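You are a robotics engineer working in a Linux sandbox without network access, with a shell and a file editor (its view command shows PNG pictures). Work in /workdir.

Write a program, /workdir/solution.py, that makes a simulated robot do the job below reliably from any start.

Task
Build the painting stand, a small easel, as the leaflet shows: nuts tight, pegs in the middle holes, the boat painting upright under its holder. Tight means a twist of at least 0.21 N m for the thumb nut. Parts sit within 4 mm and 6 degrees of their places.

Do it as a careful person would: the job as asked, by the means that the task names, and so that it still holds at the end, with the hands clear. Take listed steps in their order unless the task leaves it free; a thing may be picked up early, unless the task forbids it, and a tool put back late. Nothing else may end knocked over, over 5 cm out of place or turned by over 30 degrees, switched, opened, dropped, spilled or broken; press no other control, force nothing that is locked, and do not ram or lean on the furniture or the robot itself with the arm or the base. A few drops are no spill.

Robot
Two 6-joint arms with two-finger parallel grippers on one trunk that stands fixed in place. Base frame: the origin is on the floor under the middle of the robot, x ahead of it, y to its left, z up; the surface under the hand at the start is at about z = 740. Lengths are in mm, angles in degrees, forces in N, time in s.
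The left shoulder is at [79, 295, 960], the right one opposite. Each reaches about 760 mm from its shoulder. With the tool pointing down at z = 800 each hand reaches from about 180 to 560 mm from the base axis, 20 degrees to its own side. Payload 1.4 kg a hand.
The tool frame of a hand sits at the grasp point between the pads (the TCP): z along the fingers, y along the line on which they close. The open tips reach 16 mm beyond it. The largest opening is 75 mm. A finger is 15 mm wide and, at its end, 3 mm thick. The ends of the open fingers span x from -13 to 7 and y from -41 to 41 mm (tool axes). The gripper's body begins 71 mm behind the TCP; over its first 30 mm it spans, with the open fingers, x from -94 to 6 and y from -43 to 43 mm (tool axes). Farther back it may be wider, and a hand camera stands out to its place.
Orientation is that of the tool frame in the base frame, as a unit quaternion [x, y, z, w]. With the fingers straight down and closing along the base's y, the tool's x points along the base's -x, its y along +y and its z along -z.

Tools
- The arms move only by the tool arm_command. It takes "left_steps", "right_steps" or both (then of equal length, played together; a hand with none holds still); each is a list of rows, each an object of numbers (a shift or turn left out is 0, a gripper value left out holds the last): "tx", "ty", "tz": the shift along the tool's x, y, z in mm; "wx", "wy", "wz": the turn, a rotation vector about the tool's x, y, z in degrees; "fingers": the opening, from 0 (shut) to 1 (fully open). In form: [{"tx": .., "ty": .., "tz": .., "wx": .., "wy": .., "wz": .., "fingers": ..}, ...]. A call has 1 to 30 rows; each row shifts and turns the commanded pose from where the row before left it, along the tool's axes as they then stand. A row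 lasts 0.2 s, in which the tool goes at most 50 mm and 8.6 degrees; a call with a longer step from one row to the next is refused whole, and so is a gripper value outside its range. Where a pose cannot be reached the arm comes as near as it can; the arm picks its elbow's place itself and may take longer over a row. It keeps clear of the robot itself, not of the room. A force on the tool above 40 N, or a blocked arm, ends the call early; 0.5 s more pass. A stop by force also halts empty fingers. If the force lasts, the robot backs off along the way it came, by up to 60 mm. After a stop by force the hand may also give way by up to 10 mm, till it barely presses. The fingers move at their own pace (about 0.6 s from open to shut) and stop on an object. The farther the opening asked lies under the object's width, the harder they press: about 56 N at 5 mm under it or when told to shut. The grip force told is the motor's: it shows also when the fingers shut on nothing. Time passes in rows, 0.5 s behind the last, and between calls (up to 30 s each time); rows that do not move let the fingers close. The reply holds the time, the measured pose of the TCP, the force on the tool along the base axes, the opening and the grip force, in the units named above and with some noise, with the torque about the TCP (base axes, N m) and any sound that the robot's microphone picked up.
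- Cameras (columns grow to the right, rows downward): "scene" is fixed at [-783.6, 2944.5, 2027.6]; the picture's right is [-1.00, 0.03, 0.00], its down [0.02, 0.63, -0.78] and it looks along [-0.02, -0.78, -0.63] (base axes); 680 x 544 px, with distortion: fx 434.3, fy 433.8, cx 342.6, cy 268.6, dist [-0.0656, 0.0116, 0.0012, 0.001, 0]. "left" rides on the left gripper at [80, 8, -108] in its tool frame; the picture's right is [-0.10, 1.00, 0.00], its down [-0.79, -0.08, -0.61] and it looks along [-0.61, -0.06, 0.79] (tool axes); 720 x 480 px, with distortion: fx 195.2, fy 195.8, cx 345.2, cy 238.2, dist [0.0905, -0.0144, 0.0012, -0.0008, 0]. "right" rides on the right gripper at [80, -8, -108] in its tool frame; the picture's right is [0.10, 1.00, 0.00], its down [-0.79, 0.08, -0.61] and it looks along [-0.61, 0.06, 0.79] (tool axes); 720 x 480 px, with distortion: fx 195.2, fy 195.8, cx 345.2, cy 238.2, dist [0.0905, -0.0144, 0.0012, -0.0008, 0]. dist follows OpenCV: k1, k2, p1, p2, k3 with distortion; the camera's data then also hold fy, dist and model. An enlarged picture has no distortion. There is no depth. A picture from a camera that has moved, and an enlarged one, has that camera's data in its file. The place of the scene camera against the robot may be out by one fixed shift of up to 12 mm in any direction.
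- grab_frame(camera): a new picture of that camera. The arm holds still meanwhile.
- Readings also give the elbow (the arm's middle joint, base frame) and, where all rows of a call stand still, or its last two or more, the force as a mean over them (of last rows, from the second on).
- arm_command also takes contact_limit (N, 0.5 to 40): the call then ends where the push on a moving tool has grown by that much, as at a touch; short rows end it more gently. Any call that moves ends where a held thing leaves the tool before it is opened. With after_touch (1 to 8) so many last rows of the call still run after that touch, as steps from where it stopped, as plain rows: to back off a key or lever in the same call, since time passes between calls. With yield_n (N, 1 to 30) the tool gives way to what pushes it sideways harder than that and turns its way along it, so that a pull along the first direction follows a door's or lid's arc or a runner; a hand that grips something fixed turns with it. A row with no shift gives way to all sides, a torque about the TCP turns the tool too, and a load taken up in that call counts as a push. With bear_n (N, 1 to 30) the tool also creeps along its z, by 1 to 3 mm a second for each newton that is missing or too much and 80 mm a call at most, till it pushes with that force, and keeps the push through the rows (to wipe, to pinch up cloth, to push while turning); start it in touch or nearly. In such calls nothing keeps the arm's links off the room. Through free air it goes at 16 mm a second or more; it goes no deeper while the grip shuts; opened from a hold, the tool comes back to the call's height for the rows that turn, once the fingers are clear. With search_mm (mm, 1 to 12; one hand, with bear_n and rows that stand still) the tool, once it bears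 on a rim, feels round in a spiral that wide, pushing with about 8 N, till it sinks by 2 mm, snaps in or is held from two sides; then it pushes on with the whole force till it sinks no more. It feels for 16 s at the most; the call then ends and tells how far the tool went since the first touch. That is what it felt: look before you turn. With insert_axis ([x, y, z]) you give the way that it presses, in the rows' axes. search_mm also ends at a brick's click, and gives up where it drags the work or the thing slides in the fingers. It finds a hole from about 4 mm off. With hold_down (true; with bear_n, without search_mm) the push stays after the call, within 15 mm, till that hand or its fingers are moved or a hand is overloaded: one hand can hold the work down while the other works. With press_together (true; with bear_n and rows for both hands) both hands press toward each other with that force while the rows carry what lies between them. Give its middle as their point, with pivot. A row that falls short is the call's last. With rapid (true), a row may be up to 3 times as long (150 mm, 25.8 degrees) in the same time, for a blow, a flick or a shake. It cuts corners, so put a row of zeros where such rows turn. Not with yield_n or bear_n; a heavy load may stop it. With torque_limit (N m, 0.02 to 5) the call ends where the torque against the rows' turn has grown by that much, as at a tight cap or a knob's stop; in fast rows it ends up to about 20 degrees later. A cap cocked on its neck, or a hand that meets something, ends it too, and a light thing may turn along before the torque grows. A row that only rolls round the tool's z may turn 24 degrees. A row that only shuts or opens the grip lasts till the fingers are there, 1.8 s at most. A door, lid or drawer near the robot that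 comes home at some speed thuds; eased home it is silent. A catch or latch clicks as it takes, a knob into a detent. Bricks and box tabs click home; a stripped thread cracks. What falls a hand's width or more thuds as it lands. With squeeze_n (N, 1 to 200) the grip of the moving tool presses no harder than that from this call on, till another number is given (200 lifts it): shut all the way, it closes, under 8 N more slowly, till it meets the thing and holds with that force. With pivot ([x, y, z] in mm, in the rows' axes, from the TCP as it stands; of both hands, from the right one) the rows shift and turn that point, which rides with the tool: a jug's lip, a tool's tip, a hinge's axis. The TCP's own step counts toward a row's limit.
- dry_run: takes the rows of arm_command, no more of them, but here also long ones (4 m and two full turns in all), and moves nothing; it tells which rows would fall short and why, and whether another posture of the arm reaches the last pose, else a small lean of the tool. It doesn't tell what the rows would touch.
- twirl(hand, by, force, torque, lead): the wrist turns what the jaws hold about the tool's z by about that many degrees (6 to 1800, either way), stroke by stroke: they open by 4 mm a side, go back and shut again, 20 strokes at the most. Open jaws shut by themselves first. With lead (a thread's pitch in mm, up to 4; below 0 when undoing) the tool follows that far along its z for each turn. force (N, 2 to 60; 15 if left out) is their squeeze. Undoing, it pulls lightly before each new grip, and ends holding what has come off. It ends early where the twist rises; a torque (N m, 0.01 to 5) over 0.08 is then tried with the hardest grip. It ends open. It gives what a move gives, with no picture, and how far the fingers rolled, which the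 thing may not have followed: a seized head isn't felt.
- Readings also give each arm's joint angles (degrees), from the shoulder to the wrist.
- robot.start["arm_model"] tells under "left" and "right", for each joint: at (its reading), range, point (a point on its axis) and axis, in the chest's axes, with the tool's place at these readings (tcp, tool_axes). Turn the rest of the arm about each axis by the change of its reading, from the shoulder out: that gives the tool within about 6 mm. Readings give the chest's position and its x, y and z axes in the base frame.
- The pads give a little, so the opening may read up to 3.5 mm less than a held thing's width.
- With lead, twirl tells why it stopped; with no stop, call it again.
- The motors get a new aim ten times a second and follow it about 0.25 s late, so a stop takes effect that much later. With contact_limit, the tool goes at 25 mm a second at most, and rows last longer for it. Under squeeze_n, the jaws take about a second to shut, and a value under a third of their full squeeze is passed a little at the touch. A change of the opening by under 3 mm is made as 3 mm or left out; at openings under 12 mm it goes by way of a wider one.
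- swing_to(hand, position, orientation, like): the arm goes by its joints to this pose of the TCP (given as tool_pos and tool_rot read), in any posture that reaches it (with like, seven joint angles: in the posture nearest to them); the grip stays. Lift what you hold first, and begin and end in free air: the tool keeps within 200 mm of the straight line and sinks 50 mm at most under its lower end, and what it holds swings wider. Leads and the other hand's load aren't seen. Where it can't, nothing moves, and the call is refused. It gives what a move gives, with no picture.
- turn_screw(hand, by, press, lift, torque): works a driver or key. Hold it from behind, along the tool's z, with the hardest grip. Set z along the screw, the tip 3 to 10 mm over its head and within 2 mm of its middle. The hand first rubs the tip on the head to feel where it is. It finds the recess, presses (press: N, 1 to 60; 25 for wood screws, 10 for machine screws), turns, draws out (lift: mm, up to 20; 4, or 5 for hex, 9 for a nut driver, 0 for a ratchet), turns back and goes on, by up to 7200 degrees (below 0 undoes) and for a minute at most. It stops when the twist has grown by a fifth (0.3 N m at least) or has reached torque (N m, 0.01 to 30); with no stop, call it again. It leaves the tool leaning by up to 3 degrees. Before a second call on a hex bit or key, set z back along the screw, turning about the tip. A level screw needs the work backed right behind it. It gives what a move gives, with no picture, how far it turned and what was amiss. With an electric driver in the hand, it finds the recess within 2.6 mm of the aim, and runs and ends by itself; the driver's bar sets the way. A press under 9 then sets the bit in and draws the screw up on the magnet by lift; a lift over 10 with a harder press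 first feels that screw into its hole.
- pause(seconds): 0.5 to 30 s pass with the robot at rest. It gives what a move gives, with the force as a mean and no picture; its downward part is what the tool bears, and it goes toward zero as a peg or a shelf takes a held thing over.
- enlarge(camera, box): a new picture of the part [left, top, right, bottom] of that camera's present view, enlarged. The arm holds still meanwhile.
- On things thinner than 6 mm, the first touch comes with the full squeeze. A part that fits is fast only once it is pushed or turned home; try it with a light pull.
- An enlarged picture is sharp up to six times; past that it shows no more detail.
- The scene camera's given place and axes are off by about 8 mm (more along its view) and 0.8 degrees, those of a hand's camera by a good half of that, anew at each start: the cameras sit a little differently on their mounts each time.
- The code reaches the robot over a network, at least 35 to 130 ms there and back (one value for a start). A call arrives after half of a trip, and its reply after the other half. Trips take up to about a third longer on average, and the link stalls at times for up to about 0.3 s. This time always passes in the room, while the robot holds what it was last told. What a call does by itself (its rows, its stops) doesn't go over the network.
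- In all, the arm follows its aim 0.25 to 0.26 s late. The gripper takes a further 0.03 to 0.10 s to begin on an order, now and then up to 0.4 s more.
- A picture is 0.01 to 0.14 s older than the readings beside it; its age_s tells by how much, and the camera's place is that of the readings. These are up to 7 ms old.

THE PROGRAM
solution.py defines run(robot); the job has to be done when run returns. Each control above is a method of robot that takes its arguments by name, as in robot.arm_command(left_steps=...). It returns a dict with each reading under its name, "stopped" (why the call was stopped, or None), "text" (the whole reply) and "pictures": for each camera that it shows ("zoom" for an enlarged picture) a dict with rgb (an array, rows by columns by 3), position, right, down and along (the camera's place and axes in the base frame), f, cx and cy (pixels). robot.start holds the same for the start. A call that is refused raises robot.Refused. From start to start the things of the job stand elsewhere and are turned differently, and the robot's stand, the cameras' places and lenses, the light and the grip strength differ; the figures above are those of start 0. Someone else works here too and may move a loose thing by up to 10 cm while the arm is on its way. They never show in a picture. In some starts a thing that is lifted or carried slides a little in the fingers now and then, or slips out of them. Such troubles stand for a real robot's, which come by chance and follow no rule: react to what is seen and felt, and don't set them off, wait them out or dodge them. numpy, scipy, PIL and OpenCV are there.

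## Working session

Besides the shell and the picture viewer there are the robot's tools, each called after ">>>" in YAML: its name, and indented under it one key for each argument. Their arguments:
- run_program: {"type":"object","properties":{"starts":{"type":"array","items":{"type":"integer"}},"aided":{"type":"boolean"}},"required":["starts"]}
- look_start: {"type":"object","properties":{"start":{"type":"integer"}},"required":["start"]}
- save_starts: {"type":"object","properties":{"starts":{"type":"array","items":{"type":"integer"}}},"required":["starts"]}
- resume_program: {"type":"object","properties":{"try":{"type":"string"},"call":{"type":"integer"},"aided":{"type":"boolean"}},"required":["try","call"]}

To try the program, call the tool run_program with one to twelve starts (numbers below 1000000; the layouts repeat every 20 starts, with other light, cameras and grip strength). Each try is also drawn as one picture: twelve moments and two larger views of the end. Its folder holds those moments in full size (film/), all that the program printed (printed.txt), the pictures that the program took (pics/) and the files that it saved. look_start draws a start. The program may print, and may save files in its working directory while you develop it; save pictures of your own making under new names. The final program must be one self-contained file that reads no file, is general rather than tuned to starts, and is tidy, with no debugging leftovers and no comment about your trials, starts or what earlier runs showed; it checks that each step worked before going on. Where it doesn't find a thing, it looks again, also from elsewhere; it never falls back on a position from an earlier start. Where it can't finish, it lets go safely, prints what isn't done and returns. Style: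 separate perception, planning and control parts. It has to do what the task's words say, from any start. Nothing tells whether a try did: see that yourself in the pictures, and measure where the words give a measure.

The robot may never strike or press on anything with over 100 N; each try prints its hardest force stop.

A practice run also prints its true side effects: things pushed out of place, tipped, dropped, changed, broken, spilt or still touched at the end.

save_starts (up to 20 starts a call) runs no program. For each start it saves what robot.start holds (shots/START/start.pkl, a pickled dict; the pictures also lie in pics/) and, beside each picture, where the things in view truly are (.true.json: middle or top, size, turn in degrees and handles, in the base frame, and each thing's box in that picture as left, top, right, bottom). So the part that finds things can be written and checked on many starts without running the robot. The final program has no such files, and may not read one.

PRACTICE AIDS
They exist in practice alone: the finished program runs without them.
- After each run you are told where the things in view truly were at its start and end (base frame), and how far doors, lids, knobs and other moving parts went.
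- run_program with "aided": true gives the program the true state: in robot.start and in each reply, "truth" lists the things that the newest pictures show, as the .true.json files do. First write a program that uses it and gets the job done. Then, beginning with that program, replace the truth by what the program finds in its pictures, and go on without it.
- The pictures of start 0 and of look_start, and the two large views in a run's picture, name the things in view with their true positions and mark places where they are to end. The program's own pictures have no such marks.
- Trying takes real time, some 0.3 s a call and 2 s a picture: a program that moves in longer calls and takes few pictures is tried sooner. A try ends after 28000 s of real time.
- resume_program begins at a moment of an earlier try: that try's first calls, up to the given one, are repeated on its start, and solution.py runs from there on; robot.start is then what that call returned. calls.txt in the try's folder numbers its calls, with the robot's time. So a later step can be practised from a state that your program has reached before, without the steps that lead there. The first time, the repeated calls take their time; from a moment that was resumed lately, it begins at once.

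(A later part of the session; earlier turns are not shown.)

View /workdir/v/a.png

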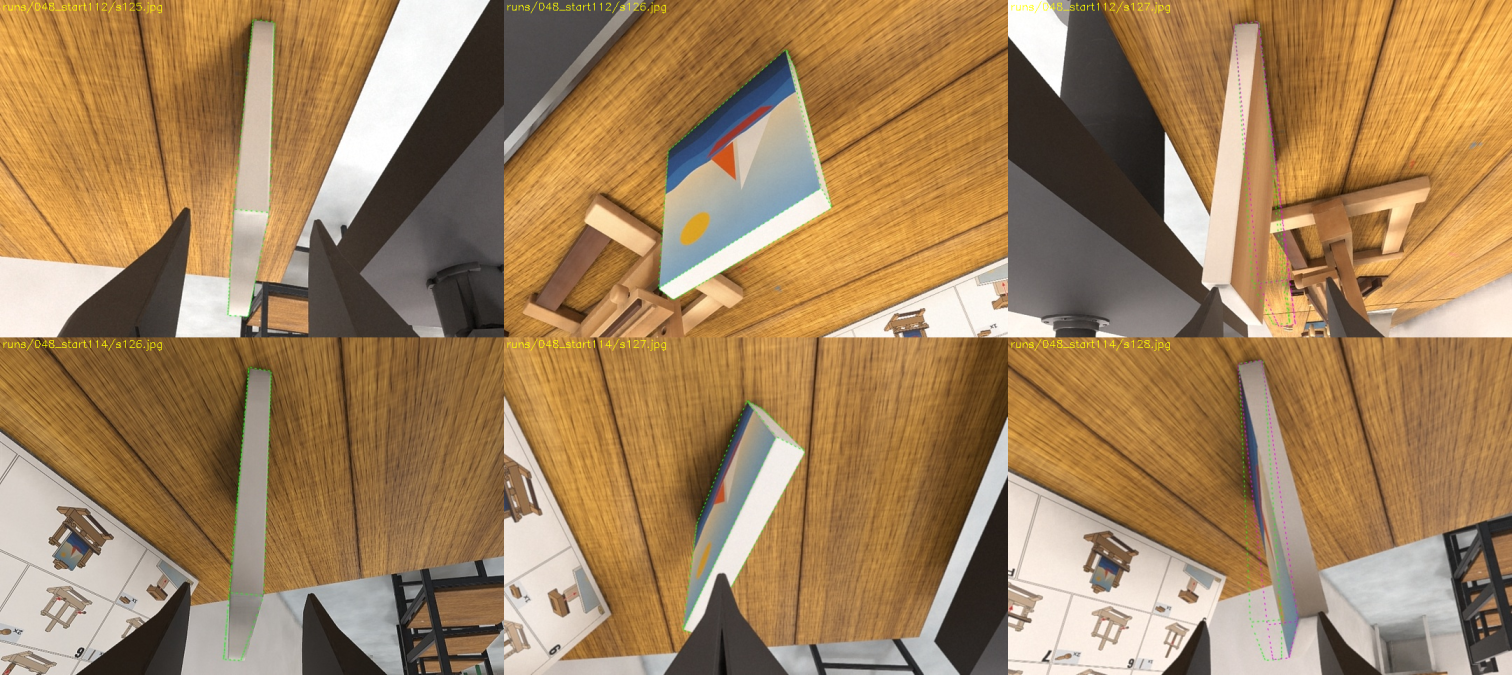

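```bash
cd /workdir && wc -l src/* && cat src/70_hand.py src/80_skills.py
```

```text
   181 src/10_geometry.py
    87 src/20_kit.py
    92 src/30_arm.py
   135 src/40_view.py
    94 src/42_fit.py
   174 src/44_estimate.py
   122 src/46_find.py
   302 src/50_scene.py
   155 src/60_plan.py
   253 src/62_grasp.py
    42 src/64_steps.py
    81 src/66_spots.py
   199 src/70_hand.py
   232 src/80_skills.py
   442 src/85_build.py
    29 src/90_job.py
  2620 total


# =============================================================================
# Control: moving one hand
# =============================================================================

FIELD = np.array([(110.0, 0.0), (590.0, 400.0)])  # the part of a hand camera's picture that is of use


class Trouble(Exception):
    """A step cannot be finished as things stand."""


class Slipped(Trouble):
    """The load has left the fingers."""


def read_pose(position, quaternion):
    pose = shift(*position)
    pose[:3, :3] = Rotation.from_quat(quaternion).as_matrix()
    return pose


def camera_pose(picture):
    return frame(picture["right"], picture["along"], picture["position"])


def eased(count):
    share = np.arange(1, count + 1) / count
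    return share * share * (3 - 2 * share)


class Hand(Arm):
    """An arm that can be moved. q is the posture that it reads, aim the one that it was told."""

    LAG = 0.6                                     # degrees that friction leaves between the two
    STIFFNESS = np.repeat((1.4, 0.175), 3)        # N m for a degree between the two

    def __init__(self, robot, name, at_rest):
        picture = robot.grab_frame(camera=name)["pictures"][name]
        tool = read_pose(at_rest[name + "_tool_pos"], at_rest[name + "_tool_rot"])
        super().__init__(SIDE[name], inv(tool) @ camera_pose(picture))
        self.robot, self.name, self.lens = robot, name, View(picture, None)
        self.other, self.load, self.bound = None, None, ()
        self.read(at_rest)
        self.aim, self.opening, self.span, self.slipped = self.q, self.width, 0.0, False

    def read(self, reply):
        self.q = joints(self.side, read_pose(reply[self.name + "_tool_pos"], reply[self.name + "_tool_rot"]))
        self.width = reply[self.name + "_grip_width"]
        self.force = np.array(reply.get(self.name + "_mean force", reply[self.name + "_wrist_force"]))
        self.torque = np.array(reply[self.name + "_wrist_torque"])

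    @property
    def holds(self):
        return self.load is not None and not self.slipped and self.width > self.span - 3

    @property
    def lag(self):
        """The part of the aim's lead that only overcomes friction."""
        return np.clip(self.aim - self.q, -self.LAG, self.LAG)

    def lean(self, force, point):
        """The lead at which the soft joints exert just this force, through this point."""
        screws = self.slopes(self.q)[:, :6].T
        speeds = screws[:, :3] + np.cross(np.radians(screws[:, 3:]), point)
        return np.degrees(speeds @ force) / 1000 / self.STIFFNESS

    def rows(self, postures):
        poses = links(self.side, np.array([self.aim, *postures]))[-1]
        return [dict(zip(("tx", "ty", "tz", "wx", "wy", "wz"), to_step(step).tolist()))
                for step in inv(poses[:-1]) @ poses[1:]]

    def paced(self, postures):
        """These postures, with more of them in between where one row would step too far."""
        corners = np.array([self.aim, *postures])
        poses = links(self.side, corners)[-1]
        counts = [int(max(mm / 48, degrees / 8.4)) + 1 for mm, degrees in map(gap, poses[:-1], poses[1:])]
        return np.vstack([np.linspace(a, b, count + 1)[1:] for a, b, count in zip(corners, corners[1:], counts)])

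    def command(self, rows, **options):
        reply = self.robot.arm_command(**{self.name + "_steps": rows}, **options)
        self.read(reply)
        self.other.read(reply)
        return reply

    def play(self, postures, opening=None, **options):
        """Aim at these postures, one a row. Returns why that was stopped, or None."""
        postures = self.paced(postures)
        for first in range(0, len(postures), 30):
            part = postures[first:first + 30]
            rows = self.rows(part)
            if opening is not None:
                self.opening, rows[0]["fingers"] = opening, float(np.clip(opening / WIDEST, 0, 1))
            stopped = self.command(rows, **options)["stopped"]
            self.aim = self.q if stopped else part[-1]
            if stopped and self.load and "left the tool" in stopped:
                self.slipped = True
                raise Slipped(f"the {self.load.kind.name} has slipped out of the fingers")
            if stopped:
                return stopped
        return None

    def sweep(self, start, end):
        """The postures, one a row, of a smooth move by the joints."""
        poses = links(self.side, np.linspace(start, end, 9))[-1]
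        rows = 8 * max(max(mm / 44, degrees / 7.8) for mm, degrees in map(gap, poses[:-1], poses[1:]))
        return start + np.outer(eased(math.ceil(1.5 * max(rows, np.abs(end - start).max() / 11)) + 1), end - start)

    def travel(self, path, opening=None):
        """Go through free air by these postures."""
        corners = [self.aim, *path]
        stopped = self.play(np.vstack([self.sweep(a, b) for a, b in zip(corners, corners[1:])]), opening)
        self.aim = self.q + self.lag
        return stopped

    def line(self, tool, stride=12.0, rest=0, roughly=False):
        """Go straight to a true pose, by at most stride mm a row, and rest there for some rows;
        roughly is only as near to it as the joints allow."""
        start = self.tool()
        mm, degrees = gap(start, tool)
        count = math.ceil(1.5 * max(mm / stride, degrees / 6)) + (mm > 4)
        way = self.solve(np.array([blend(start, tool, share) for share in [*eased(max(count, 1)), *[1] * rest]]))
        if leeway(way).min() < 0 and not roughly:
            raise Trouble(f"the {self.name} hand cannot reach there")
        return self.play(np.clip(way, *LIMITS) + self.aim - self.q)

    def withdraw(self):
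        """Draw the open fingers back from what lies between them."""
        self.line(backed(self.tool(), 45), roughly=True)

    def press(self, tool, lead):
        """Aim beyond a true pose near by, by this lead of the joints."""
        aim = self.solve(tool) + lead
        if leeway(aim) < 0:
            raise Trouble(f"the {self.name} hand cannot reach there")
        self.play([*self.sweep(self.aim, aim), aim])

    def miss(self, tool, points, way=np.zeros(3)):
        """How far these points of the tool are off from where a true pose has them, across a way."""
        off = apply(self.tool(), points) - apply(tool, points)
        return np.linalg.norm(off - np.outer(off @ way, way), axis=1).max()

    def glide(self, tool, points, way, stages, within=0.6, tries=6):
        """Come up to a true pose against a way, stopping at these distances from it, so that friction
        stays on one side of the joints; then nudge the hand till these points of it are in line."""
        for out in stages:
            self.line(shift(*way * out) @ tool)
        for _ in range(tries):
            if self.miss(tool, points, way) < within:
                break
            self.line(blend(self.tool(), shift(*way * stages[-1]) @ tool, 0.7))

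    def shove(self, tool, way, most):
        """Push with the fingertips by short steps against a way, till a little past a true pose or with the most force."""
        force, lag = 0, self.lag
        for _ in range(20):
            before = self.tool()[:3, 3]
            out = (before - tool[:3, 3]) @ way
            if out < -3 or force > most:
                break
            self.press(shift(*way * (out - 3)) @ tool, lag + self.lean(-force * way, apply(self.tool(), PAD)))
            force += 2 * ((before - self.tool()[:3, 3]) @ way < 1.2)
        self.relax()

    def wiggle(self, way, radius):
        """Keep pushing, and go twice round a circle across a way, with a little twist about it."""
        tool, phase = self.tool(), np.linspace(0, 4 * np.pi, 21)[1:]
        size = radius * np.minimum(1, 2 * np.sin(phase / 4))
        circle = shift(size * np.cos(phase), size * np.sin(phase)) @ turn(Z, 0.4 * size * np.sin(1.5 * phase))
        self.play(self.solve(about(frame(np.roll(way, 1), way, apply(tool, PAD)), circle) @ tool) + self.aim - self.q)

    def relax(self):
        """Stop pushing on whatever is touched."""
        lead = self.aim - self.q
        self.play(self.sweep(self.aim, self.aim - lead + np.clip(lead, -0.3, 0.3)))

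    def grip(self, opening, **options):
        return self.play([self.aim] * 2, opening, **options)

    def pinch(self, tool, squeeze):
        """Go in to a true pose from just before it, and shut the fingers there."""
        self.glide(tool, [PAD], unit(Z - tool[:3, 2]), (18, 5, 0), within=1.0, tries=2)
        self.grip(0, squeeze_n=squeeze)

    def picture(self, box):
        """An enlarged picture, placed by what is known of the arm's errors."""
        picture = self.robot.enlarge(camera=self.name, box=[float(edge) for edge in box])["pictures"]["zoom"]
        self.q = joints(self.side, camera_pose(picture) @ inv(self.seat))
        return Shot(picture, self, (self, self.other))

    def picture_of(self, points, border=15.0):
        """An enlarged picture of what lies this near to these points."""
        self.lens.pose = self.tool() @ self.mount()
        pixels = self.lens.project(np.vstack([points + border * way for way in (X, Y, Z, -X, -Y, -Z)]))
        pixels = np.clip(pixels, *FIELD)
        size = np.maximum(np.ptp(pixels, axis=0), (150, 110))
        middle = np.clip((pixels.min(0) + pixels.max(0)) / 2, FIELD[0] + size / 2, FIELD[1] - size / 2)
        return self.picture(np.r_[middle - size / 2, middle + size / 2])


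# =============================================================================
# Control: looking, taking and laying down
# =============================================================================

FINGER_BOX, WIDE_BOX = (200, 170, 490, 330), (130, 0, 570, 290)
SURVEY = [PARKED, ((420, 380, 1050), 0, 27), ((400, 130, 1050), -12, 25), ((290, 110, 1015), -22, 14), ((260, 170, 1000), -8, -2)]
PATCHES = [np.array((x, y)) for x in (270, 460, 640) for y in range(-480, 481, 240)]


class Worker:
    """Both hands, with what they know of the table."""

    def __init__(self, robot):
        self.robot = robot
        at_rest = robot.pause(seconds=1.0)
        self.hands = [Hand(robot, name, at_rest) for name in SIDE]
        self.hands[0].other, self.hands[1].other = self.hands[::-1]
        self.scene = Scene(self.hands)
        self.rng = np.random.default_rng(0)

    def space(self, hand):
        return Space(hand, self.scene.obstacles(but=(hand.load,)), load_points(hand))

    def go(self, hand, q, opening=None):
        """Bring a hand to a posture round all that is known; the other one makes way if it has to."""
        q, narrow = reachable(q), min(hand.width, WIDEST if opening is None else opening)
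        if Space(hand, []).room(q, narrow)[0] < MARGIN and hand.other.load is None:
            self.park(hand.other)
        path = self.space(hand).path(hand.q, q, narrow, self.rng)
        if path is None:
            raise Trouble(f"the {hand.name} hand has no free way")
        if hand.travel(path, opening if opening == narrow else None):
            raise Trouble(f"the {hand.name} hand met something on its way")
        if opening is not None and opening > narrow:
            hand.grip(opening)

    def park(self, hand):
        q = stance(hand, *PARKED)
        if np.abs(q - hand.q).max() > 3:
            path = self.space(hand).path(hand.q, q, hand.width, self.rng)
            if path is None or hand.travel(path):
                raise Trouble(f"the {hand.name} hand cannot get clear")

    def survey(self):
        """Look the table over from well above it; find the kit and learn the arms' errors."""
        for hand in self.hands:
            self.scene.see_fingers(hand.picture(FINGER_BOX))
        for hand in sorted(self.hands, key=lambda hand: -abs(hand.tool()[1, 3])):
            hand.travel([stance(hand, *PARKED)])
        shots = []
        for aside in ((0, 0, 0), (-30, 50, 0), (10, -50, 0)):
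            for hand in self.hands:
                for position, yaw, pitch in SURVEY:
                    hand.travel([stance(hand, np.add(position, aside), yaw, pitch)])
                    shots.append(hand.picture(WIDE_BOX))
                hand.travel([stance(hand, *PARKED)])
            if self.scene.find_base(shots):
                return self.scene.find_rest(shots)
        raise Trouble("the base is not to be seen")

    def view(self, hand, points, **wishes):
        """Go where the hand's camera sees these points, and take a picture."""
        blinds = [*self.scene.bodies(), (TRUNK, hand.stand())] + [(shape, hand.other.tool()) for shape in gripper(round(hand.other.width))]
        space = self.space(hand)
        for q in space.viewpoints(points, blinds=blinds, **wishes)[:4]:
            path = space.path(hand.q, q, hand.width, self.rng)
            if path is not None:
                if hand.travel(path):
                    raise Trouble(f"the {hand.name} hand met something on its way")
                return hand.picture_of(points, 35)
        return None

    def search(self, thing):
        """Look for a lost thing from new viewpoints: where it was last, and then all over the table."""
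        last, shots = thing.middle[:2], []
        for spot in [last, last, *sorted(PATCHES, key=lambda spot: np.linalg.norm(spot - last))]:
            hand, middle = self.hands[int(spot[1] < 0)], np.r_[spot, TABLE + 5]
            self.park(hand.other)
            shot = self.view(hand, middle + ring(70 + thing.shape.size.max() / 3, 8), distance=290 + 0.7 * thing.height,
                             unlike=[unit(shot.pose[:3, 3] - middle) for shot in shots[-1:]])
            if shot:
                shot.blinds = [(tall.shape, tall.pose) for tall in self.scene.things if tall.height]
                shots.append(shot)
                if len(shots) > 1 and self.scene.find_lost(thing, shots):
                    return
        raise Trouble(f"the {thing.kind.name} is not to be found")

    def inspect(self, thing):
        """Look at a tall thing from the front, and search for it if it does not show."""
        hand = self.hands[int(thing.middle[1] < 0)]
        self.park(hand.other)
        self.scene.loosen(thing, on_table(thing.pose, 4, 2))
        shot = self.view(hand, thing.corners[::len(thing.corners) // 30 + 1], toward=thing.pose[:3, :3] @ (0, -0.7, 1),
                         distance=130 + thing.shape.size.max())
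        if shot and not self.scene.sight(shot, thing):
            self.scene.lose(thing)
            self.search(thing)

    def confirm(self, hand, thing):
        """Make sure that a thing lies on the table where it is believed to, unless the robot itself
        hides it. One that has just been found unmoved may show but faintly, as in the hand's shadow."""
        shot, trusted, thing.unmoved = hand.picture_of(thing.corners), thing.unmoved, False
        if len(Outline(shot, thing.shape, thing.pose, shot.robot).pixels) < 30:
            return
        self.scene.loosen(thing, doubt((2.5, 2.5, 1), (0.3, 0.3, 2), inv(thing.pose) @ shift(*thing.middle)))
        shows = self.scene.sight(shot, thing, least=0.25 if trusted else 0.4)
        if not (trusted or shows and self.scene.lies_there(shot, thing)):
            self.scene.lose(thing)
            raise Trouble(f"the {thing.kind.name} is not where it was")

    def seize(self, move):
        """Go in from just before a thing, and shut the fingers on it."""
        hand, thing = move.hand, move.thing
        tool = thing.pose @ move.pick
        hand.pinch(tool, 200)
        if not -5 < hand.width - move.width < 3:
            thing.missed.append((move.width, tool[:3, 2]))
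            hand.grip(move.opening)
            hand.withdraw()
            raise Trouble(f"the grip on the {thing.kind.name} is amiss")
        slid = (inv(tool) @ hand.tool())[:3, 3] * (1, 0, 1)
        hold = inv(move.tool @ shift(*slid))
        self.scene.put(thing, hold, doubt((1.2, 0.4, 1.2), (1, 2, 1), inv(hold) @ shift(*PAD)), hand)
        hand.load, hand.span, hand.slipped = thing, hand.width, False

    def come_up(self, move):
        """Bring the open fingers before a thing, and see that it is there."""
        self.park(move.hand.other)
        self.go(move.hand, move.hand.solve(backed(move.thing.pose @ move.pick, 45)), move.opening)
        self.confirm(move.hand, move.thing)

    def take(self, move):
        hand = move.hand
        self.come_up(move)
        self.seize(move)
        hand.line(raised(hand.tool(), 45), roughly=True)
        self.check_hold(hand)

    def check_hold(self, hand):
        """Make sure that the load is still held, and see how it sits in the fingers."""
        thing = hand.load
        if not hand.holds:
            raise Slipped(f"the {thing.kind.name} has slipped out of the fingers")
        self.scene.loosen(thing, in_fingers(thing, 2.5, 3))
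        return self.scene.sight(hand.picture_of(thing.corners), thing)

    def release(self, hand, wider=11):
        """Open the fingers; the load stays where it is believed to be."""
        thing = hand.load
        self.scene.put(thing, thing.pose, doubt(2.5, 2.5, shift(*thing.shape.middle)))
        hand.load = None
        hand.grip(min(hand.span + wider, WIDEST))

    def lay_down(self, hand, pose, above=0):
        """Set the load down at a pose on the table, or let it go so far above that."""
        thing = hand.load
        self.go(hand, hand.solve(raised(pose, 40) @ inv(thing.place.pose)))
        self.check_hold(hand)
        tool = raised(pose, above) @ inv(thing.place.pose)
        hand.glide(tool, [PAD], Z, (15, 6), tries=0)
        hand.line(raised(tool, -2), 4)
        hand.relax()
        self.release(hand, 16 + thing.berth)
        hand.withdraw()
        self.scene.put(thing, pose, on_table(pose, 3, 3))
        self.confirm(hand, thing)

    def put_away(self, hand):
        """Lay the load down on any free spot, whichever way up the grasp allows, as low as the fingers can go."""
        thing = hand.load
        space = Space(hand, self.scene.bodies(but=(thing,)), later=True)
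        for above, rest in itertools.product((0, 5, 10, 18), thing.kind.rests[thing.kind.raised:]):
            poses = [pose @ same for pose, _ in stops_for(self.scene, thing, rest) for same in thing.kind.alike]
            (merit,), (best,) = Goal(shift(z=above) @ np.reshape(poses, (-1, 4, 4))).merit(space, inv(thing.place.pose)[None], [hand.span])
            if np.isfinite(merit):
                return self.lay_down(hand, poses[best], above)
        raise Trouble(f"there is no spot for the {thing.kind.name}")

    def clear_away(self, thing, site):
        """Lay a thing down on a handy spot off the building site. Returns whether there is a grasp for that."""
        move = move_aside(self.scene, self.hands, thing, site)
        if np.isfinite(move.merit):
            self.take(move)
            self.lay_down(move.hand, move.pose)
        return np.isfinite(move.merit)

    def drag(self, thing):
        """Draw a thing along the table to where it is easier to take, and find it again."""
        plan = drags(self.scene, self.hands, thing)
        if plan is None:
            raise Trouble(f"no grasp brings the {thing.kind.name} to its place")
        move, way = plan
        hand = move.hand
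        self.come_up(move)
        hand.pinch(thing.pose @ move.pick, 12)
        hand.glide(shift(*way) @ thing.pose @ move.pick, [PAD], -unit(way), (45, 30, 15, 0), tries=0)
        hand.grip(move.opening)
        hand.withdraw()
        self.scene.put(thing, shift(*way) @ thing.pose, doubt(0, 0))
        self.scene.lose(thing)
        self.search(thing)

    def fetch(self, things, goal):
        """Take one of these things so that it can be brought to the goal. If need be,
        it is first drawn nearer or laid down once more. Returns the move that is under way."""
        for _ in range(6):
            if things[0].kind.name == "painting":
                self.inspect(things[0])
            move = next_move(self.scene, self.hands, things, goal)
            if np.isfinite(move.merit):
                self.take(move)
                if move.last:
                    return move
                self.lay_down(move.hand, move.pose)
                things = [move.thing]
            else:
                self.drag(min(things, key=lambda thing: thing.middle[0]))
        raise Trouble(f"no grasp brings the {things[0].kind.name} to its place")

    def stand_back(self):
        """Empty the hands and bring them clear."""
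        for hand in self.hands:
            hand.relax()
            hand.bound = ()
            if hand.holds:
                self.put_away(hand)
            elif hand.load:
                self.scene.lose(hand.load)
                hand.load = None
            self.park(hand)
```

```bash
cd /workdir && cat src/66_spots.py && cat build.sh
```

```text
# =============================================================================
# Planning: free spots on the table
# =============================================================================

STAYING = ("leaflet", "painting", "painting rest", "peg", "peg rest")     # not to be moved out of the way
CLEAR = 12.0                                      # mm that the base needs all round


def elbow_room(scene, thing, poses, reach=120.0, taken=()):
    """How far a thing at each of these poses stays from the others, from the (shape, pose)
    places that are taken, and inside the table's rim."""
    points = apply(poses, thing.shape.points)
    room = np.minimum(scene.inland(points) + 20, reach)
    flat = np.concatenate([points, points * (1, 1, 0) + (0, 0, TABLE + 10)], 1)
    for shape, pose in [*scene.bodies(but=(thing,)), *taken]:
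        room = np.minimum(room, shape.distance(apply(inv(pose), flat), reach).min(1))
    return room


def stops_for(scene, thing, rest=None, taken=(), spacing=110):
    """(pose, merit) for laying a thing down on its way: the best spots that are this far apart, in all turns."""
    x, y = (a.ravel() for a in np.meshgrid(np.arange(250, 541, 36), np.arange(-460, 461, 40)))
    rest, stops = thing.kind.rests[thing.kind.raised] if rest is None else rest, []
    for yaw in range(0, thing.kind.period(rest), 30):
        poses = shift(x, y, TABLE) @ turn(Z, yaw) @ rest
        room = elbow_room(scene, thing, poses, 70, taken)
        merit = np.where(room > 22, room / 25 - np.abs(x - 400) / 150 - np.abs(np.abs(y) - 230) / 300, -np.inf)
        for _ in range(900 // spacing):
            k = merit.argmax()
            if np.isfinite(merit[k]):
                stops.append((poses[k], merit[k]))
                merit[np.hypot(x - x[k], y - y[k]) < spacing] = -np.inf
    return sorted(stops, key=lambda stop: -stop[1])


def beside(sites, thing):
    """How far a thing lies from the ground that the base covers at each of these sites."""
    points = apply(inv(sites), apply(thing.pose, thing.shape.points))[..., :2]
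    return np.linalg.norm(np.maximum(np.abs(points) - BASE.size[:2] / 2, 0), axis=-1).min(-1)


def in_the_way(scene, hands, thing, site):
    """Whether a thing lies where the base is to stand, or so near that it would then be hard to take."""
    room = beside(site, thing)
    if CLEAR <= room < 60 and thing.kind.name not in STAYING:
        return Router(scene, hands, thing, [(BASE, site)]).ease() < 0 < Router(scene, hands, thing).ease()
    return room < CLEAR


def ease(scene, hands, sites, seat, tilt):
    """The leeway of the joints at a seat, for its part picked with the tool tilted so far at most.
    A hand on the far side from the part counts for less."""
    tools = grasps(seat.kind)[0]
    tools = shift(*seat.entry) @ seat.pose @ tools[tools[:, 2, 2] < -math.cos(math.radians(tilt))]
    y = sum(thing.middle[1] for thing in scene.named(seat.kind.name))
    return np.max([np.minimum(leeway(hand.solve(sites[:, None] @ tools)).max(1), 12) - 5 * (hand.side * y < -100) for hand in hands], axis=0)


def site_merit(scene, hands, sites):
    """How well the base would stand at each site: facing the robot, its top within reach, with room around it."""
    merit = sum(ease(scene, hands, sites, SEATS[name], tilt) for name, tilt in (("rail", 31), ("holder", 41)))
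    merit -= np.abs(wrap(np.degrees(np.arctan2(sites[:, 1, 0], sites[:, 0, 0])) + 90)) / 8
    merit -= np.abs(sites[:, 0, 3] - 355) / 25 + np.abs(sites[:, 1, 3]) / 60
    for thing in scene.things:
        room = beside(sites, thing)
        if thing.kind.name in STAYING:
            merit -= np.where(room < CLEAR, 100, np.maximum(70 - room, 0) / 15)
        elif thing.kind.name != "base":
            merit -= np.where(room < CLEAR, 3, np.maximum(40 - room, 0) / 20)
    return merit


def building_sites(scene, hands):
    """Sites for the base and their merits, the best first."""
    x, y, yaw = (a.ravel() for a in np.meshgrid(np.arange(325, 396, 14), np.arange(-180, 181, 15), np.arange(-104, -75, 7)))
    sites = shift(x, y, TABLE) @ turn(Z, yaw)
    merit = site_merit(scene, hands, sites)
    order = np.argsort(-merit)
    return sites[order], merit[order]
#!/bin/bash
cd /workdir
cat src/*.py > lib.py
if [ -n "$1" ]; then cat lib.py dev/harness.py $1 > solution.py; else grep -v '#D$' lib.py > solution.py; fi
python3 -c "import ast;ast.parse(open('solution.py').read())"
```

```bash
cd /workdir && cat src/85_build.py src/90_job.py
```

```text
# =============================================================================
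# Control: fitting the parts to the easel
# =============================================================================

SEATED = 2.5                                      # mm that a part may seem to be out and still be home
SNUG, TIGHT = 0.17, 0.29                          # N m beyond the twist of a free nut


class Builder(Worker):
    def __init__(self, robot):
        super().__init__(robot)
        self.move = None                          # the one that last brought a part to the easel
        self.threaded = False                     # whether that is a nut that has caught its thread
        self.shots = []                           # the views from which a part was last watched
        self.failures = []                        # (seat, hand) for each part that would not go in

    @property
    def easel(self):
        return self.scene.named("base")[0]

    def way(self, seat):
        return self.easel.pose[:3, :3] @ seat.way

    def tool_at(self, hand, pose):
        """The tool's pose that has the load at this pose on the easel."""
        return self.easel.pose @ pose @ inv(hand.load.place.pose)

    def offsets(self, thing, seat, home):
        """Where each of a part's tips is from home, in the easel's axes."""
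        return apply(inv(self.easel.pose) @ thing.pose @ inv(home), seat.tips) - seat.tips

    def offset(self, thing, seat, home):
        return self.offsets(thing, seat, home).mean(0)

    def level(self, thing, seat, home):
        """Whether all tips of a part are down alike."""
        return np.ptp(self.offsets(thing, seat, home) @ seat.way) < 4.5

    def out(self, thing, seat, home):
        """How far a part is still out of its seat."""
        return self.offset(thing, seat, home) @ seat.way

    def joint(self, thing, seat, out):
        """Points of a part and of the easel near where they meet when it is this far out.
        Both may have given way there since they were last seen."""
        spots = apply(self.easel.pose @ seat.out(out), seat.tips)
        near = []
        for body, mm, degrees in ((self.easel, 1.8, 0.4), (thing, 0.7, 0.2)):
            self.scene.loosen(body, doubt(mm, degrees, inv(body.pose) @ shift(*spots.mean(0))))
            points = apply(body.pose, body.shape.skin)
            points = points[apart(points, 0, spots, 0) < 70]
            near.append(points[::len(points) // 25 + 1])
        return np.vstack(near)

    def glance(self, hand, thing, seat, out):
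        """See a part and the easel from where the hand is. Returns whether both showed."""
        return self.scene.sight(hand.picture_of(self.joint(thing, seat, out)), self.easel, thing)

    def watch(self, hand, thing, seat, out, views):
        """See a part and the easel from several sides. Returns how many of the views showed both."""
        points, self.shots, seen = self.joint(thing, seat, out), [], 0
        toward = self.easel.pose[:3, :3] @ (self.rng.normal(0, 0.15), -1, 0.9)
        while seen < views and len(self.shots) < views + 2:
            ways = [self.way(seat), *(unit(shot.pose[:3, 3] - points.mean(0)) for shot in self.shots)]
            shot = self.view(hand, points, toward=toward, distance=max(200.0, np.ptp(seat.tips[:, 0])), unlike=ways)
            if shot is None:
                break
            self.shots.append(shot)
            seen += self.scene.sight(shot, self.easel, thing)
        return seen

    def look_at(self, hand, thing, seat, out):
        """Find a part on the easel that the hand has let go; a loose one is best seen from the front."""
        sightings, views = self.easel.sightings, 1 + seat.loose
        seen = (not seat.loose and self.glance(hand, thing, seat, out)) or self.watch(hand.other, thing, seat, out, views)
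        if seen < views and len(self.shots) > 1:
            seen += self.scene.hunt(thing, self.shots, self.rng)
        if not (seen or self.glance(hand, thing, seat, out)):
            if self.easel.sightings == sightings:
                raise Trouble("the easel is not where it was")
            self.scene.lose(thing)
            raise Trouble(f"the {thing.kind.name} does not show on the easel")

    def set_up(self):
        """Stand the base where both hands can build on it, moving parts aside that are in the way."""
        for _ in range(6):
            (site, *_), (merit, *_) = building_sites(self.scene, self.hands)
            if site_merit(self.scene, self.hands, self.easel.pose[None])[0] > merit - 3:
                return
            blocking = [thing for thing in self.scene.things if thing is not self.easel and in_the_way(self.scene, self.hands, thing, site)]
            if not blocking:
                move = self.fetch([self.easel], Goal(site))
                return self.lay_down(move.hand, move.pose)
            if not self.clear_away(blocking[0], site):
                self.drag(blocking[0])
        raise Trouble("there is no room to build")

    def gather(self):
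        """Bring nearer the small parts that the growing easel would put out of easy reach;
        the painting has to make way if it stands too close to one."""
        site, painting = self.easel.pose, self.scene.named("painting")[0]
        easel = [(seat.kind.shape, site @ seat.pose) for seat in SEATS.values()]
        for thing in self.scene.named("nut") + self.scene.named("holder"):
            if Router(self.scene, self.hands, thing, easel).ease() < 0.5 and not self.clear_away(thing, site):
                if np.linalg.norm((painting.middle - thing.middle)[:2]) < 160:
                    self.inspect(painting)
                    self.clear_away(painting, site)
                    self.clear_away(thing, site)

    def line_up(self, hand, seat, home, stages):
        tool = self.tool_at(hand, home)
        hand.glide(tool, apply(inv(tool) @ self.easel.pose, seat.tips), self.way(seat), stages)

    def draw_back(self, hand, seat, home, out):
        """Pull the held part straight back till it is at least this far out."""
        mm = out - self.out(hand.load, seat, home)
        if mm > 4:
            hand.glide(hand.tool(), [PAD], self.way(seat), np.linspace(0, mm, int(mm / 15) + 5)[1:], tries=0)

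    def take_aim(self, hand, seat, home, out):
        """Learn how the held part stands to the easel while it is about this far out."""
        seen = 0
        if seat.twist:
            for angle in (-seat.twist, 0):
                self.line_up(hand, seat, home @ turn(Z, angle), (out + 4,))
                seen += self.glance(hand, hand.load, seat, out)
        else:
            self.glance(hand, hand.load, seat, out)
        if not (seen or self.watch(hand.other, hand.load, seat, out, 2)):
            raise Trouble(f"the {seat.kind.name} and its place cannot be seen together")

    def loosens(self, hand, seat, home):
        """Wiggle a part that is stuck; wider and wider if it is well inside. Returns whether it went on."""
        out = self.out(hand.load, seat, home)
        radii = (3, 5, 7) if out < seat.depths[0] - 6 else (2.5,)
        for radius in () if seat.loose or seat.twist or out < SEATED else radii:
            hand.wiggle(self.way(seat), radius)
            print('    wiggle',radius,self.offset(hand.load,seat,home)@BEAM[:3,:3],round(hand.force@self.way(seat),1)) if VERB[0] else 0  #D
            if self.out(hand.load, seat, home) < out - 2.5:
                return True
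        return False

    def slide_in(self, hand, seat, home, until):
        """Push the part in by short steps, setting it straight anew at each one, till it is only
        this far out or goes no farther under the seat's force."""
        step, force, lag = 3.5, 0, hand.lag
        for _ in range(70):
            out = self.out(hand.load, seat, home)
            if out < until + 0.7:
                break
            ahead = [out - depth for depth in (*seat.depths, 0) if depth < out + 5]
            step = min(step, max(min(ahead, default=0) - 2, 3), max(out - until, 2))
            tip = apply(self.easel.pose @ seat.out(out), seat.tips.mean(0))
            hand.press(self.tool_at(hand, seat.out(out - step) @ home), lag + hand.lean(-force * self.way(seat), tip))
            print('   ',self.offset(hand.load,seat,home)@BEAM[:3,:3],force,hand.force@self.easel.pose[:3,:3]@BEAM[:3,:3]) if VERB[0]>1 else 0  #D
            if out - self.out(hand.load, seat, home) > 0.4 * step + 0.3:
                step, force, lag = min(1.6 * step, 14), max(force - 1, 0), lag if force else hand.lag
            elif force < seat.force:
                step, force = 2, min(force + 2, seat.force)
            elif not self.loosens(hand, seat, home):
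                break

    def push(self, hand, seat, home, until):
        """Slide the part in, and look how far it truly is still out."""
        thing = hand.load
        self.slide_in(hand, seat, home, until)
        hand.relax()
        self.check_hold(hand)
        out = max(self.out(thing, seat, home), seat.depths[-1] / 3)
        self.scene.loosen(self.easel, on_table(self.easel.pose, 2, 1))
        if not self.glance(hand, thing, seat, out):
            self.watch(hand.other, thing, seat, out, 1)
        return self.out(thing, seat, home)

    def insert(self, hand, seat, home):
        """Bring the held part home, by way of each place where it meets the easel.
        It is drawn back and aimed anew only as long as it has not gone in there."""
        out, astray = self.out(hand.load, seat, home), False
        for depth, until in zip(seat.depths, [depth + 10 for depth in seat.depths[1:]] + [seat.thread - 5]):
            for attempt in range(6):
                aim = home
                if out > depth - 5 or astray or seat.loose or seat.twist:
                    self.draw_back(hand, seat, home, depth + 10)
                    self.take_aim(hand, seat, home, depth + 5)
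                    aside = self.rng.normal(0, 0.3 * attempt, 3)
                    aim = shift(*aside - seat.way * (aside @ seat.way)) @ home
                    self.line_up(hand, seat, aim, (depth + 9, depth + 6, depth + 3))
                else:
                    self.watch(hand.other, hand.load, seat, min(out, depth), 2)
                out = self.push(hand, seat, aim, until)
                astray = until < 10 and np.linalg.norm(self.offset(hand.load, seat, home) - max(out, -2) * seat.way) > seat.slack
                print('  pushed',round(out,1),'astray'*int(astray))  #D
                if out > depth + 8:               # it touched sooner than it could have, so it has slid in the fingers
                    hold = inv(hand.tool()) @ shift(*(depth - out) * self.way(seat)) @ hand.load.pose
                    self.scene.put(hand.load, hold, doubt(0, 0), hand)
                    self.scene.loosen(hand.load, in_fingers(hand.load, 5, 3))
                if not astray and out < max(until, seat.thread) + SEATED + 4 * (until > 10) + 2 * seat.loose:
                    break
            else:
                raise Trouble(f"the {seat.kind.name} will not go in")

    def settle(self, hand, seat, home):
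        """Lift a loose part and set it down again till it is seen to lie level; the painting,
        which nothing guides sideways, also till it is in the middle."""
        for _ in range(3):
            self.watch(hand.other, hand.load, seat, 0, 2)
            print('  centre',(self.offsets(hand.load, seat, home)@BEAM[:3,:3]).ravel())  #D
            if not self.level(hand.load, seat, home):
                self.insert(hand, seat, home)
            elif seat.kind.name == "painting" and abs(self.offset(hand.load, seat, home)[0]) > 1:
                self.line_up(hand, seat, home, (6, 4, 2))
                self.push(hand, seat, home, -5)
            else:
                break

    def nudge(self, hand, seat, pose, mm):
        """Aim the held part this much farther out, and read the push on it at rest."""
        hand.line(self.tool_at(hand, seat.out(self.out(hand.load, seat, pose) + mm) @ pose), rest=2, roughly=True)
        return hand.force @ self.way(seat)

    def gap_under(self, hand, seat):
        """How far the held nut is above the rail as one picture shows it, if that end of the rail may have been lifted."""
        nut, rail = hand.load, SEATS["rail"].pose
        shot, stud = hand.picture_of(self.joint(nut, seat, seat.thread)), inv(rail) @ frame(X, seat.way, seat.tips[0])
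        fit = fit_part(shot, RAIL, self.easel.pose @ rail, doubt((1.5, 1.5, 4), 1.5, stud), [*shot.robot, (nut.shape, nut.pose)])
        print('   gap',round(fit.found,2),(inv(fit.pose @ stud) @ nut.pose)[:3, 3],round(self.out(nut,seat,seat.pose),1),round(hand.force@self.way(seat)))  #D
        return (inv(fit.pose @ stud) @ nut.pose)[2, 3] if fit.found > 0.2 else np.nan

    def holds_on(self, hand, seat, pose):
        """Lift the held nut a little. Returns whether its stud came along."""
        self.glance(hand, hand.load, seat, seat.thread)
        gap_before, pressed = self.gap_under(hand, seat), self.out(hand.load, seat, pose)
        for _ in range(7):
            if self.nudge(hand, seat, pose, 2.5) < -18 or self.out(hand.load, seat, pose) > pressed + 4.5:
                break
        return self.gap_under(hand, seat) < gap_before + 2.3

    def catch_thread(self, hand, seat, home):
        """Turn the held nut while pressing it on its stud. Returns whether it then withstands a light pull."""
        for angle in range(0, seat.twist + 1, 15):
            pose = home @ turn(Z, -angle)
            push = self.nudge(hand, seat, pose, -0.3)
            for _ in range(3 if angle < seat.twist else 0):
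                if push < seat.force:
                    push = self.nudge(hand, seat, pose, -1.8)
        hand.relax()
        if not self.holds_on(hand, seat, pose):
            self.line_up(hand, seat, pose, (seat.depths[0] + 6,))
            return False
        self.threaded = True
        hand.relax()
        self.slide_in(hand, seat, pose, seat.thread - 5)
        hand.relax()
        return True

    def start_nut(self, hand, seat, home):
        """Set the held nut on its stud, again and again till it has caught the thread."""
        for _ in range(5):
            if np.linalg.norm(self.offset(hand.load, seat, home) - seat.thread * seat.way) > 4:
                self.insert(hand, seat, home)
            if self.catch_thread(hand, seat, home):
                return
        self.line_up(hand, seat, home, (seat.depths[0] + 6,))     # turned back, it is sure to be free
        raise Trouble("the nut does not catch its thread")

    def stroke(self, hand, seat):
        """The tool poses by which a hand can turn the nut at a seat."""
        space = Space(hand, self.scene.bodies(but=self.scene.named("nut")), later=True)
        return strokes(space, self.easel.pose @ seat.pose @ shift(z=1))

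    def hand_over(self, move, seat):
        """Let the other hand take the place of one that can hardly turn a started nut."""
        tools = self.stroke(move.hand.other, seat)
        if len(self.stroke(move.hand, seat)) < min(len(tools), 8):
            move.hand.withdraw()
            move.hand.bound = ()
            self.park(move.hand)
            move.hand, move.pick = move.hand.other, inv(self.easel.pose @ move.pose) @ tools[0]
            self.go(move.hand, move.hand.solve(backed(tools[0], 45)), spread(move.width))

    def screw_down(self, hand, seat, nut, home):
        """Run a started nut down stroke by stroke, and tighten it."""
        self.look_at(hand, nut, seat, seat.thread)
        if np.linalg.norm(self.offset(nut, seat, home) - seat.thread / 2 * seat.way) > 8:
            self.threaded = False
            raise Trouble("the nut has not stayed on its stud")
        self.park(hand.other)
        tools = self.stroke(hand, seat)
        if len(tools) < 6:
            raise Trouble("the nut is out of reach")
        free, open_width = [], hand.opening
        for _ in range(int(440 / len(tools))):
            self.regrip(hand, tools, open_width, 25)
            stopped = hand.play(hand.solve(tools[1:]), torque_limit=SNUG)
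            if stopped and self.tighten(hand, seat, tools, open_width, np.median(free or [0.1])):
                return
            free.append(self.twist(hand, seat))
        raise Trouble("the nut does not get tight")

    def twist(self, hand, seat):
        """The torque in N m against a clockwise turn about a seat's axis."""
        lever = hand.tool()[:3, 3] - apply(self.easel.pose, seat.tips[0])
        return (hand.torque + np.cross(lever / 1000, hand.force)) @ self.way(seat)

    def regrip(self, hand, tools, open_width, squeeze):
        """Open, go back to the start of a stroke, and take hold of the nut again."""
        hand.grip(open_width)
        here = int(np.argmin([gap(hand.tool(), tool)[1] for tool in tools]))
        if max(gap(hand.tool(), tools[here])) > 8:
            hand.line(tools[here])
        hand.play(hand.solve(tools[here::-1]))
        hand.glide(tools[0], [PAD], Z, (0,), within=1.5, tries=1)
        hand.grip(0, squeeze_n=squeeze)
        if abs(hand.width - NUT.size[0]) > 4:
            raise Trouble("the nut is not between the fingers")

    def tighten(self, hand, seat, tools, open_width, free):
        """Turn on by small steps till the twist is well over what is asked, bearing down so that
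        the easel does not turn along. Returns whether it got there."""
        self.regrip(hand, tools, open_width, 200)
        lead, twists = hand.aim - hand.q + hand.lean(-7 * self.way(seat), apply(hand.tool(), PAD)), [0.0, 0.0]
        for tool in (blend(a, b, share / 3) for a, b in zip(tools[:7], tools[1:]) for share in (1, 2, 3)):
            hand.play([hand.solve(tool) + lead] * 3)
            twists.append(self.twist(hand, seat) - free)
            if np.mean(twists[-3:]) > TIGHT:
                break
        print('   twists',round(free,2),np.round(twists,2).tolist())  #D
        hand.relax()
        return np.mean(twists[-3:]) > TIGHT - 0.03

    def sits(self, hand, seat, thing, home):
        """Look at a part that was let go. Returns whether it sits in its place."""
        self.scene.put(thing, self.easel.pose @ home, doubt(2.5, 2, shift(*thing.shape.middle)))
        self.look_at(hand, thing, seat, seat.depths[-1] / 2)
        print('result', thing.kind.name, self.offset(thing,seat,home)@BEAM[:3,:3], to_step(inv(self.easel.pose @ home) @ thing.pose)[3:])  #D
        offset, out = self.offset(thing, seat, home), self.out(thing, seat, home)
        if seat.loose:
            centred = abs(offset[0]) < 3 and abs(offset[1]) < 5 and self.level(thing, seat, home)
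        else:
            centred = np.linalg.norm(offset - out * seat.way) < seat.slack
        return centred and -6 < out < 3 and gap(self.easel.pose @ home, thing.pose)[1] < 7

    def bring_home(self, move, seat):
        """Put the held part in and let it go. One that will not go in is drawn out again."""
        hand, home = move.hand, move.pose
        tools = [self.tool_at(hand, seat.out(out) @ home) for out in (*np.arange(0, seat.depths[0], 60), seat.depths[0] + 12)]
        hand.bound = hand.solve(np.array([*tools, backed(tools[0], 45)]))
        try:
            self.check_hold(hand)
            (self.start_nut if seat.twist else self.insert)(hand, seat, home)
            if seat.loose:
                self.settle(hand, seat, home)
            move.pick = move.tool = inv(move.thing.place.pose)
        except Slipped as slip:
            print("Trouble:", slip)
        except Trouble:
            if not self.threaded:
                self.failures.append((seat, hand))
                self.draw_back(hand, seat, home, seat.depths[0] + 12)
                raise
        self.release(hand)
        if not self.threaded:
            hand.withdraw()

    def come_with_part(self, seat):
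        """Come up to a seat with its part. One that was left on the easel is taken
        up again where it is, unless it needs no more pushing in."""
        move = self.move
        if move and move.thing in self.scene.things and move.thing.aloft:
            self.park(move.hand.other)
            self.scene.put(move.thing, self.easel.pose @ move.pose, doubt(0, 0))
            self.go(move.hand, move.hand.solve(backed(move.thing.pose @ move.pick, 45)), spread(move.width))
            if self.sits(move.hand, seat, move.thing, move.pose):
                self.threaded = bool(seat.twist)
            elif not self.threaded:
                self.seize(move)
        else:
            handicaps = {hand: 5 * self.failures.count((seat, hand)) + 20 * (seat.twist and len(self.stroke(hand, seat)) < 12)
                         for hand in self.hands}
            move = self.fetch(self.scene.named(seat.kind.name), seat.goal(self.easel.pose, handicaps))
            move.pose = inv(self.easel.pose) @ move.pose @ turn(Z, seat.twist)
            self.move, self.threaded = move, False
            self.go(move.hand, move.hand.solve(self.tool_at(move.hand, shift(*seat.entry) @ move.pose)))
        return move

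    def fit(self, seat):
        """Bring a part to its seat and see that it sits there; from then on it is one with the easel."""
        move = self.come_with_part(seat)
        thing, home = move.thing, seat.sag @ (seat.pose if seat.loose else move.pose)
        if move.hand.load:
            self.bring_home(move, seat)
        if self.threaded:
            self.hand_over(move, seat)
        hand = move.hand
        if self.threaded:
            try:
                self.screw_down(hand, seat, thing, home)
            finally:
                hand.grip(spread(move.width))
                hand.withdraw()
        hand.bound = ()
        if not self.sits(hand, seat, thing, home) or (seat.twist and not self.threaded):
            raise Trouble(f"the {seat.kind.name} does not sit in its place")
        self.scene.remove(thing)
        self.easel.shape = self.easel.shape.joined(thing.shape, home)

    def press_home(self, seat):
        """Push a peg fully in again with the shut fingertips; laying the ledge on may have drawn it out."""
        plan = poke(self.scene, self.hands, self.easel.pose @ seat.sag @ seat.pose)
        if plan is None:
            return print("A peg is out of the fingertips' reach.")
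        hand, tool = plan[0], inv(self.easel.pose) @ plan[1]
        self.park(hand.other)
        self.go(hand, hand.solve(self.easel.pose @ seat.out(40) @ tool), 0)
        self.scene.loosen(self.easel, on_table(self.easel.pose, 3, 1.5))
        if not self.scene.sight(hand.picture_of(apply(self.easel.pose, seat.tips), 70), self.easel):
            self.inspect(self.easel)
            self.park(hand.other)
            self.go(hand, hand.solve(self.easel.pose @ seat.out(40) @ tool))
        hand.glide(self.easel.pose @ tool, FINGER_ENDS, self.way(seat), (25, 18, 12), within=1.0, tries=3)
        hand.shove(self.easel.pose @ tool, self.way(seat), seat.force)
        print('  shoved', hand.name, ((hand.tool()[:3,3]-(self.easel.pose @ tool)[:3,3])@(self.easel.pose@BEAM)[:3,:3]), hand.tool()[:3,2])  #D
        hand.line(self.easel.pose @ seat.out(40) @ tool)
        self.scene.loosen(self.easel, on_table(self.easel.pose, 3, 1.5))
        self.scene.sight(hand.picture_of(apply(self.easel.pose, seat.tips), 70), self.easel)

    def recover(self):
        """Empty the hands, make sure of where the easel stands, and find what is lost."""
        self.stand_back()
        for easel in self.scene.named("base"):
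            self.inspect(easel)
        while self.scene.lost:
            thing = self.scene.lost[0]
            try:
                self.search(thing)
            except Trouble:
                if not (self.move and thing is self.move.thing):
                    raise
                self.scene.lost.remove(thing)     # not on the table, so it is looked for on the easel once more
                self.scene.add(thing)


# =============================================================================
# The job
# =============================================================================

def persist(builder, step, remedy, attempts):
    """Do a step, with a remedy after each trouble. Returns whether it got done."""
    for attempt in range(attempts):
        try:
            if attempt or builder.scene.lost:
                remedy()
            step()
            return True
        except (Trouble, builder.robot.Refused) as trouble:
            print("Trouble:", trouble)
    return False


def run(robot):
    builder = Builder(robot)
    steps = [("finding the parts", builder.survey), ("base", builder.set_up), ("laying the parts ready", builder.gather),
             *((name, functools.partial(builder.fit, seat)) for name, seat in SEATS.items())]
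    steps[-2:-2] = [(f"{side} peg pressed home", functools.partial(builder.press_home, SEATS[f"{side} peg"])) for side in SIDES]
    while steps and persist(builder, steps[0][1], builder.recover, 10):
        steps.pop(0)
    if not persist(builder, builder.stand_back, lambda: None, 3):
        print("The hands could not be brought clear.")
    print("Not done: " + ", ".join(name for name, _ in steps) if steps else "The stand is built.")
```

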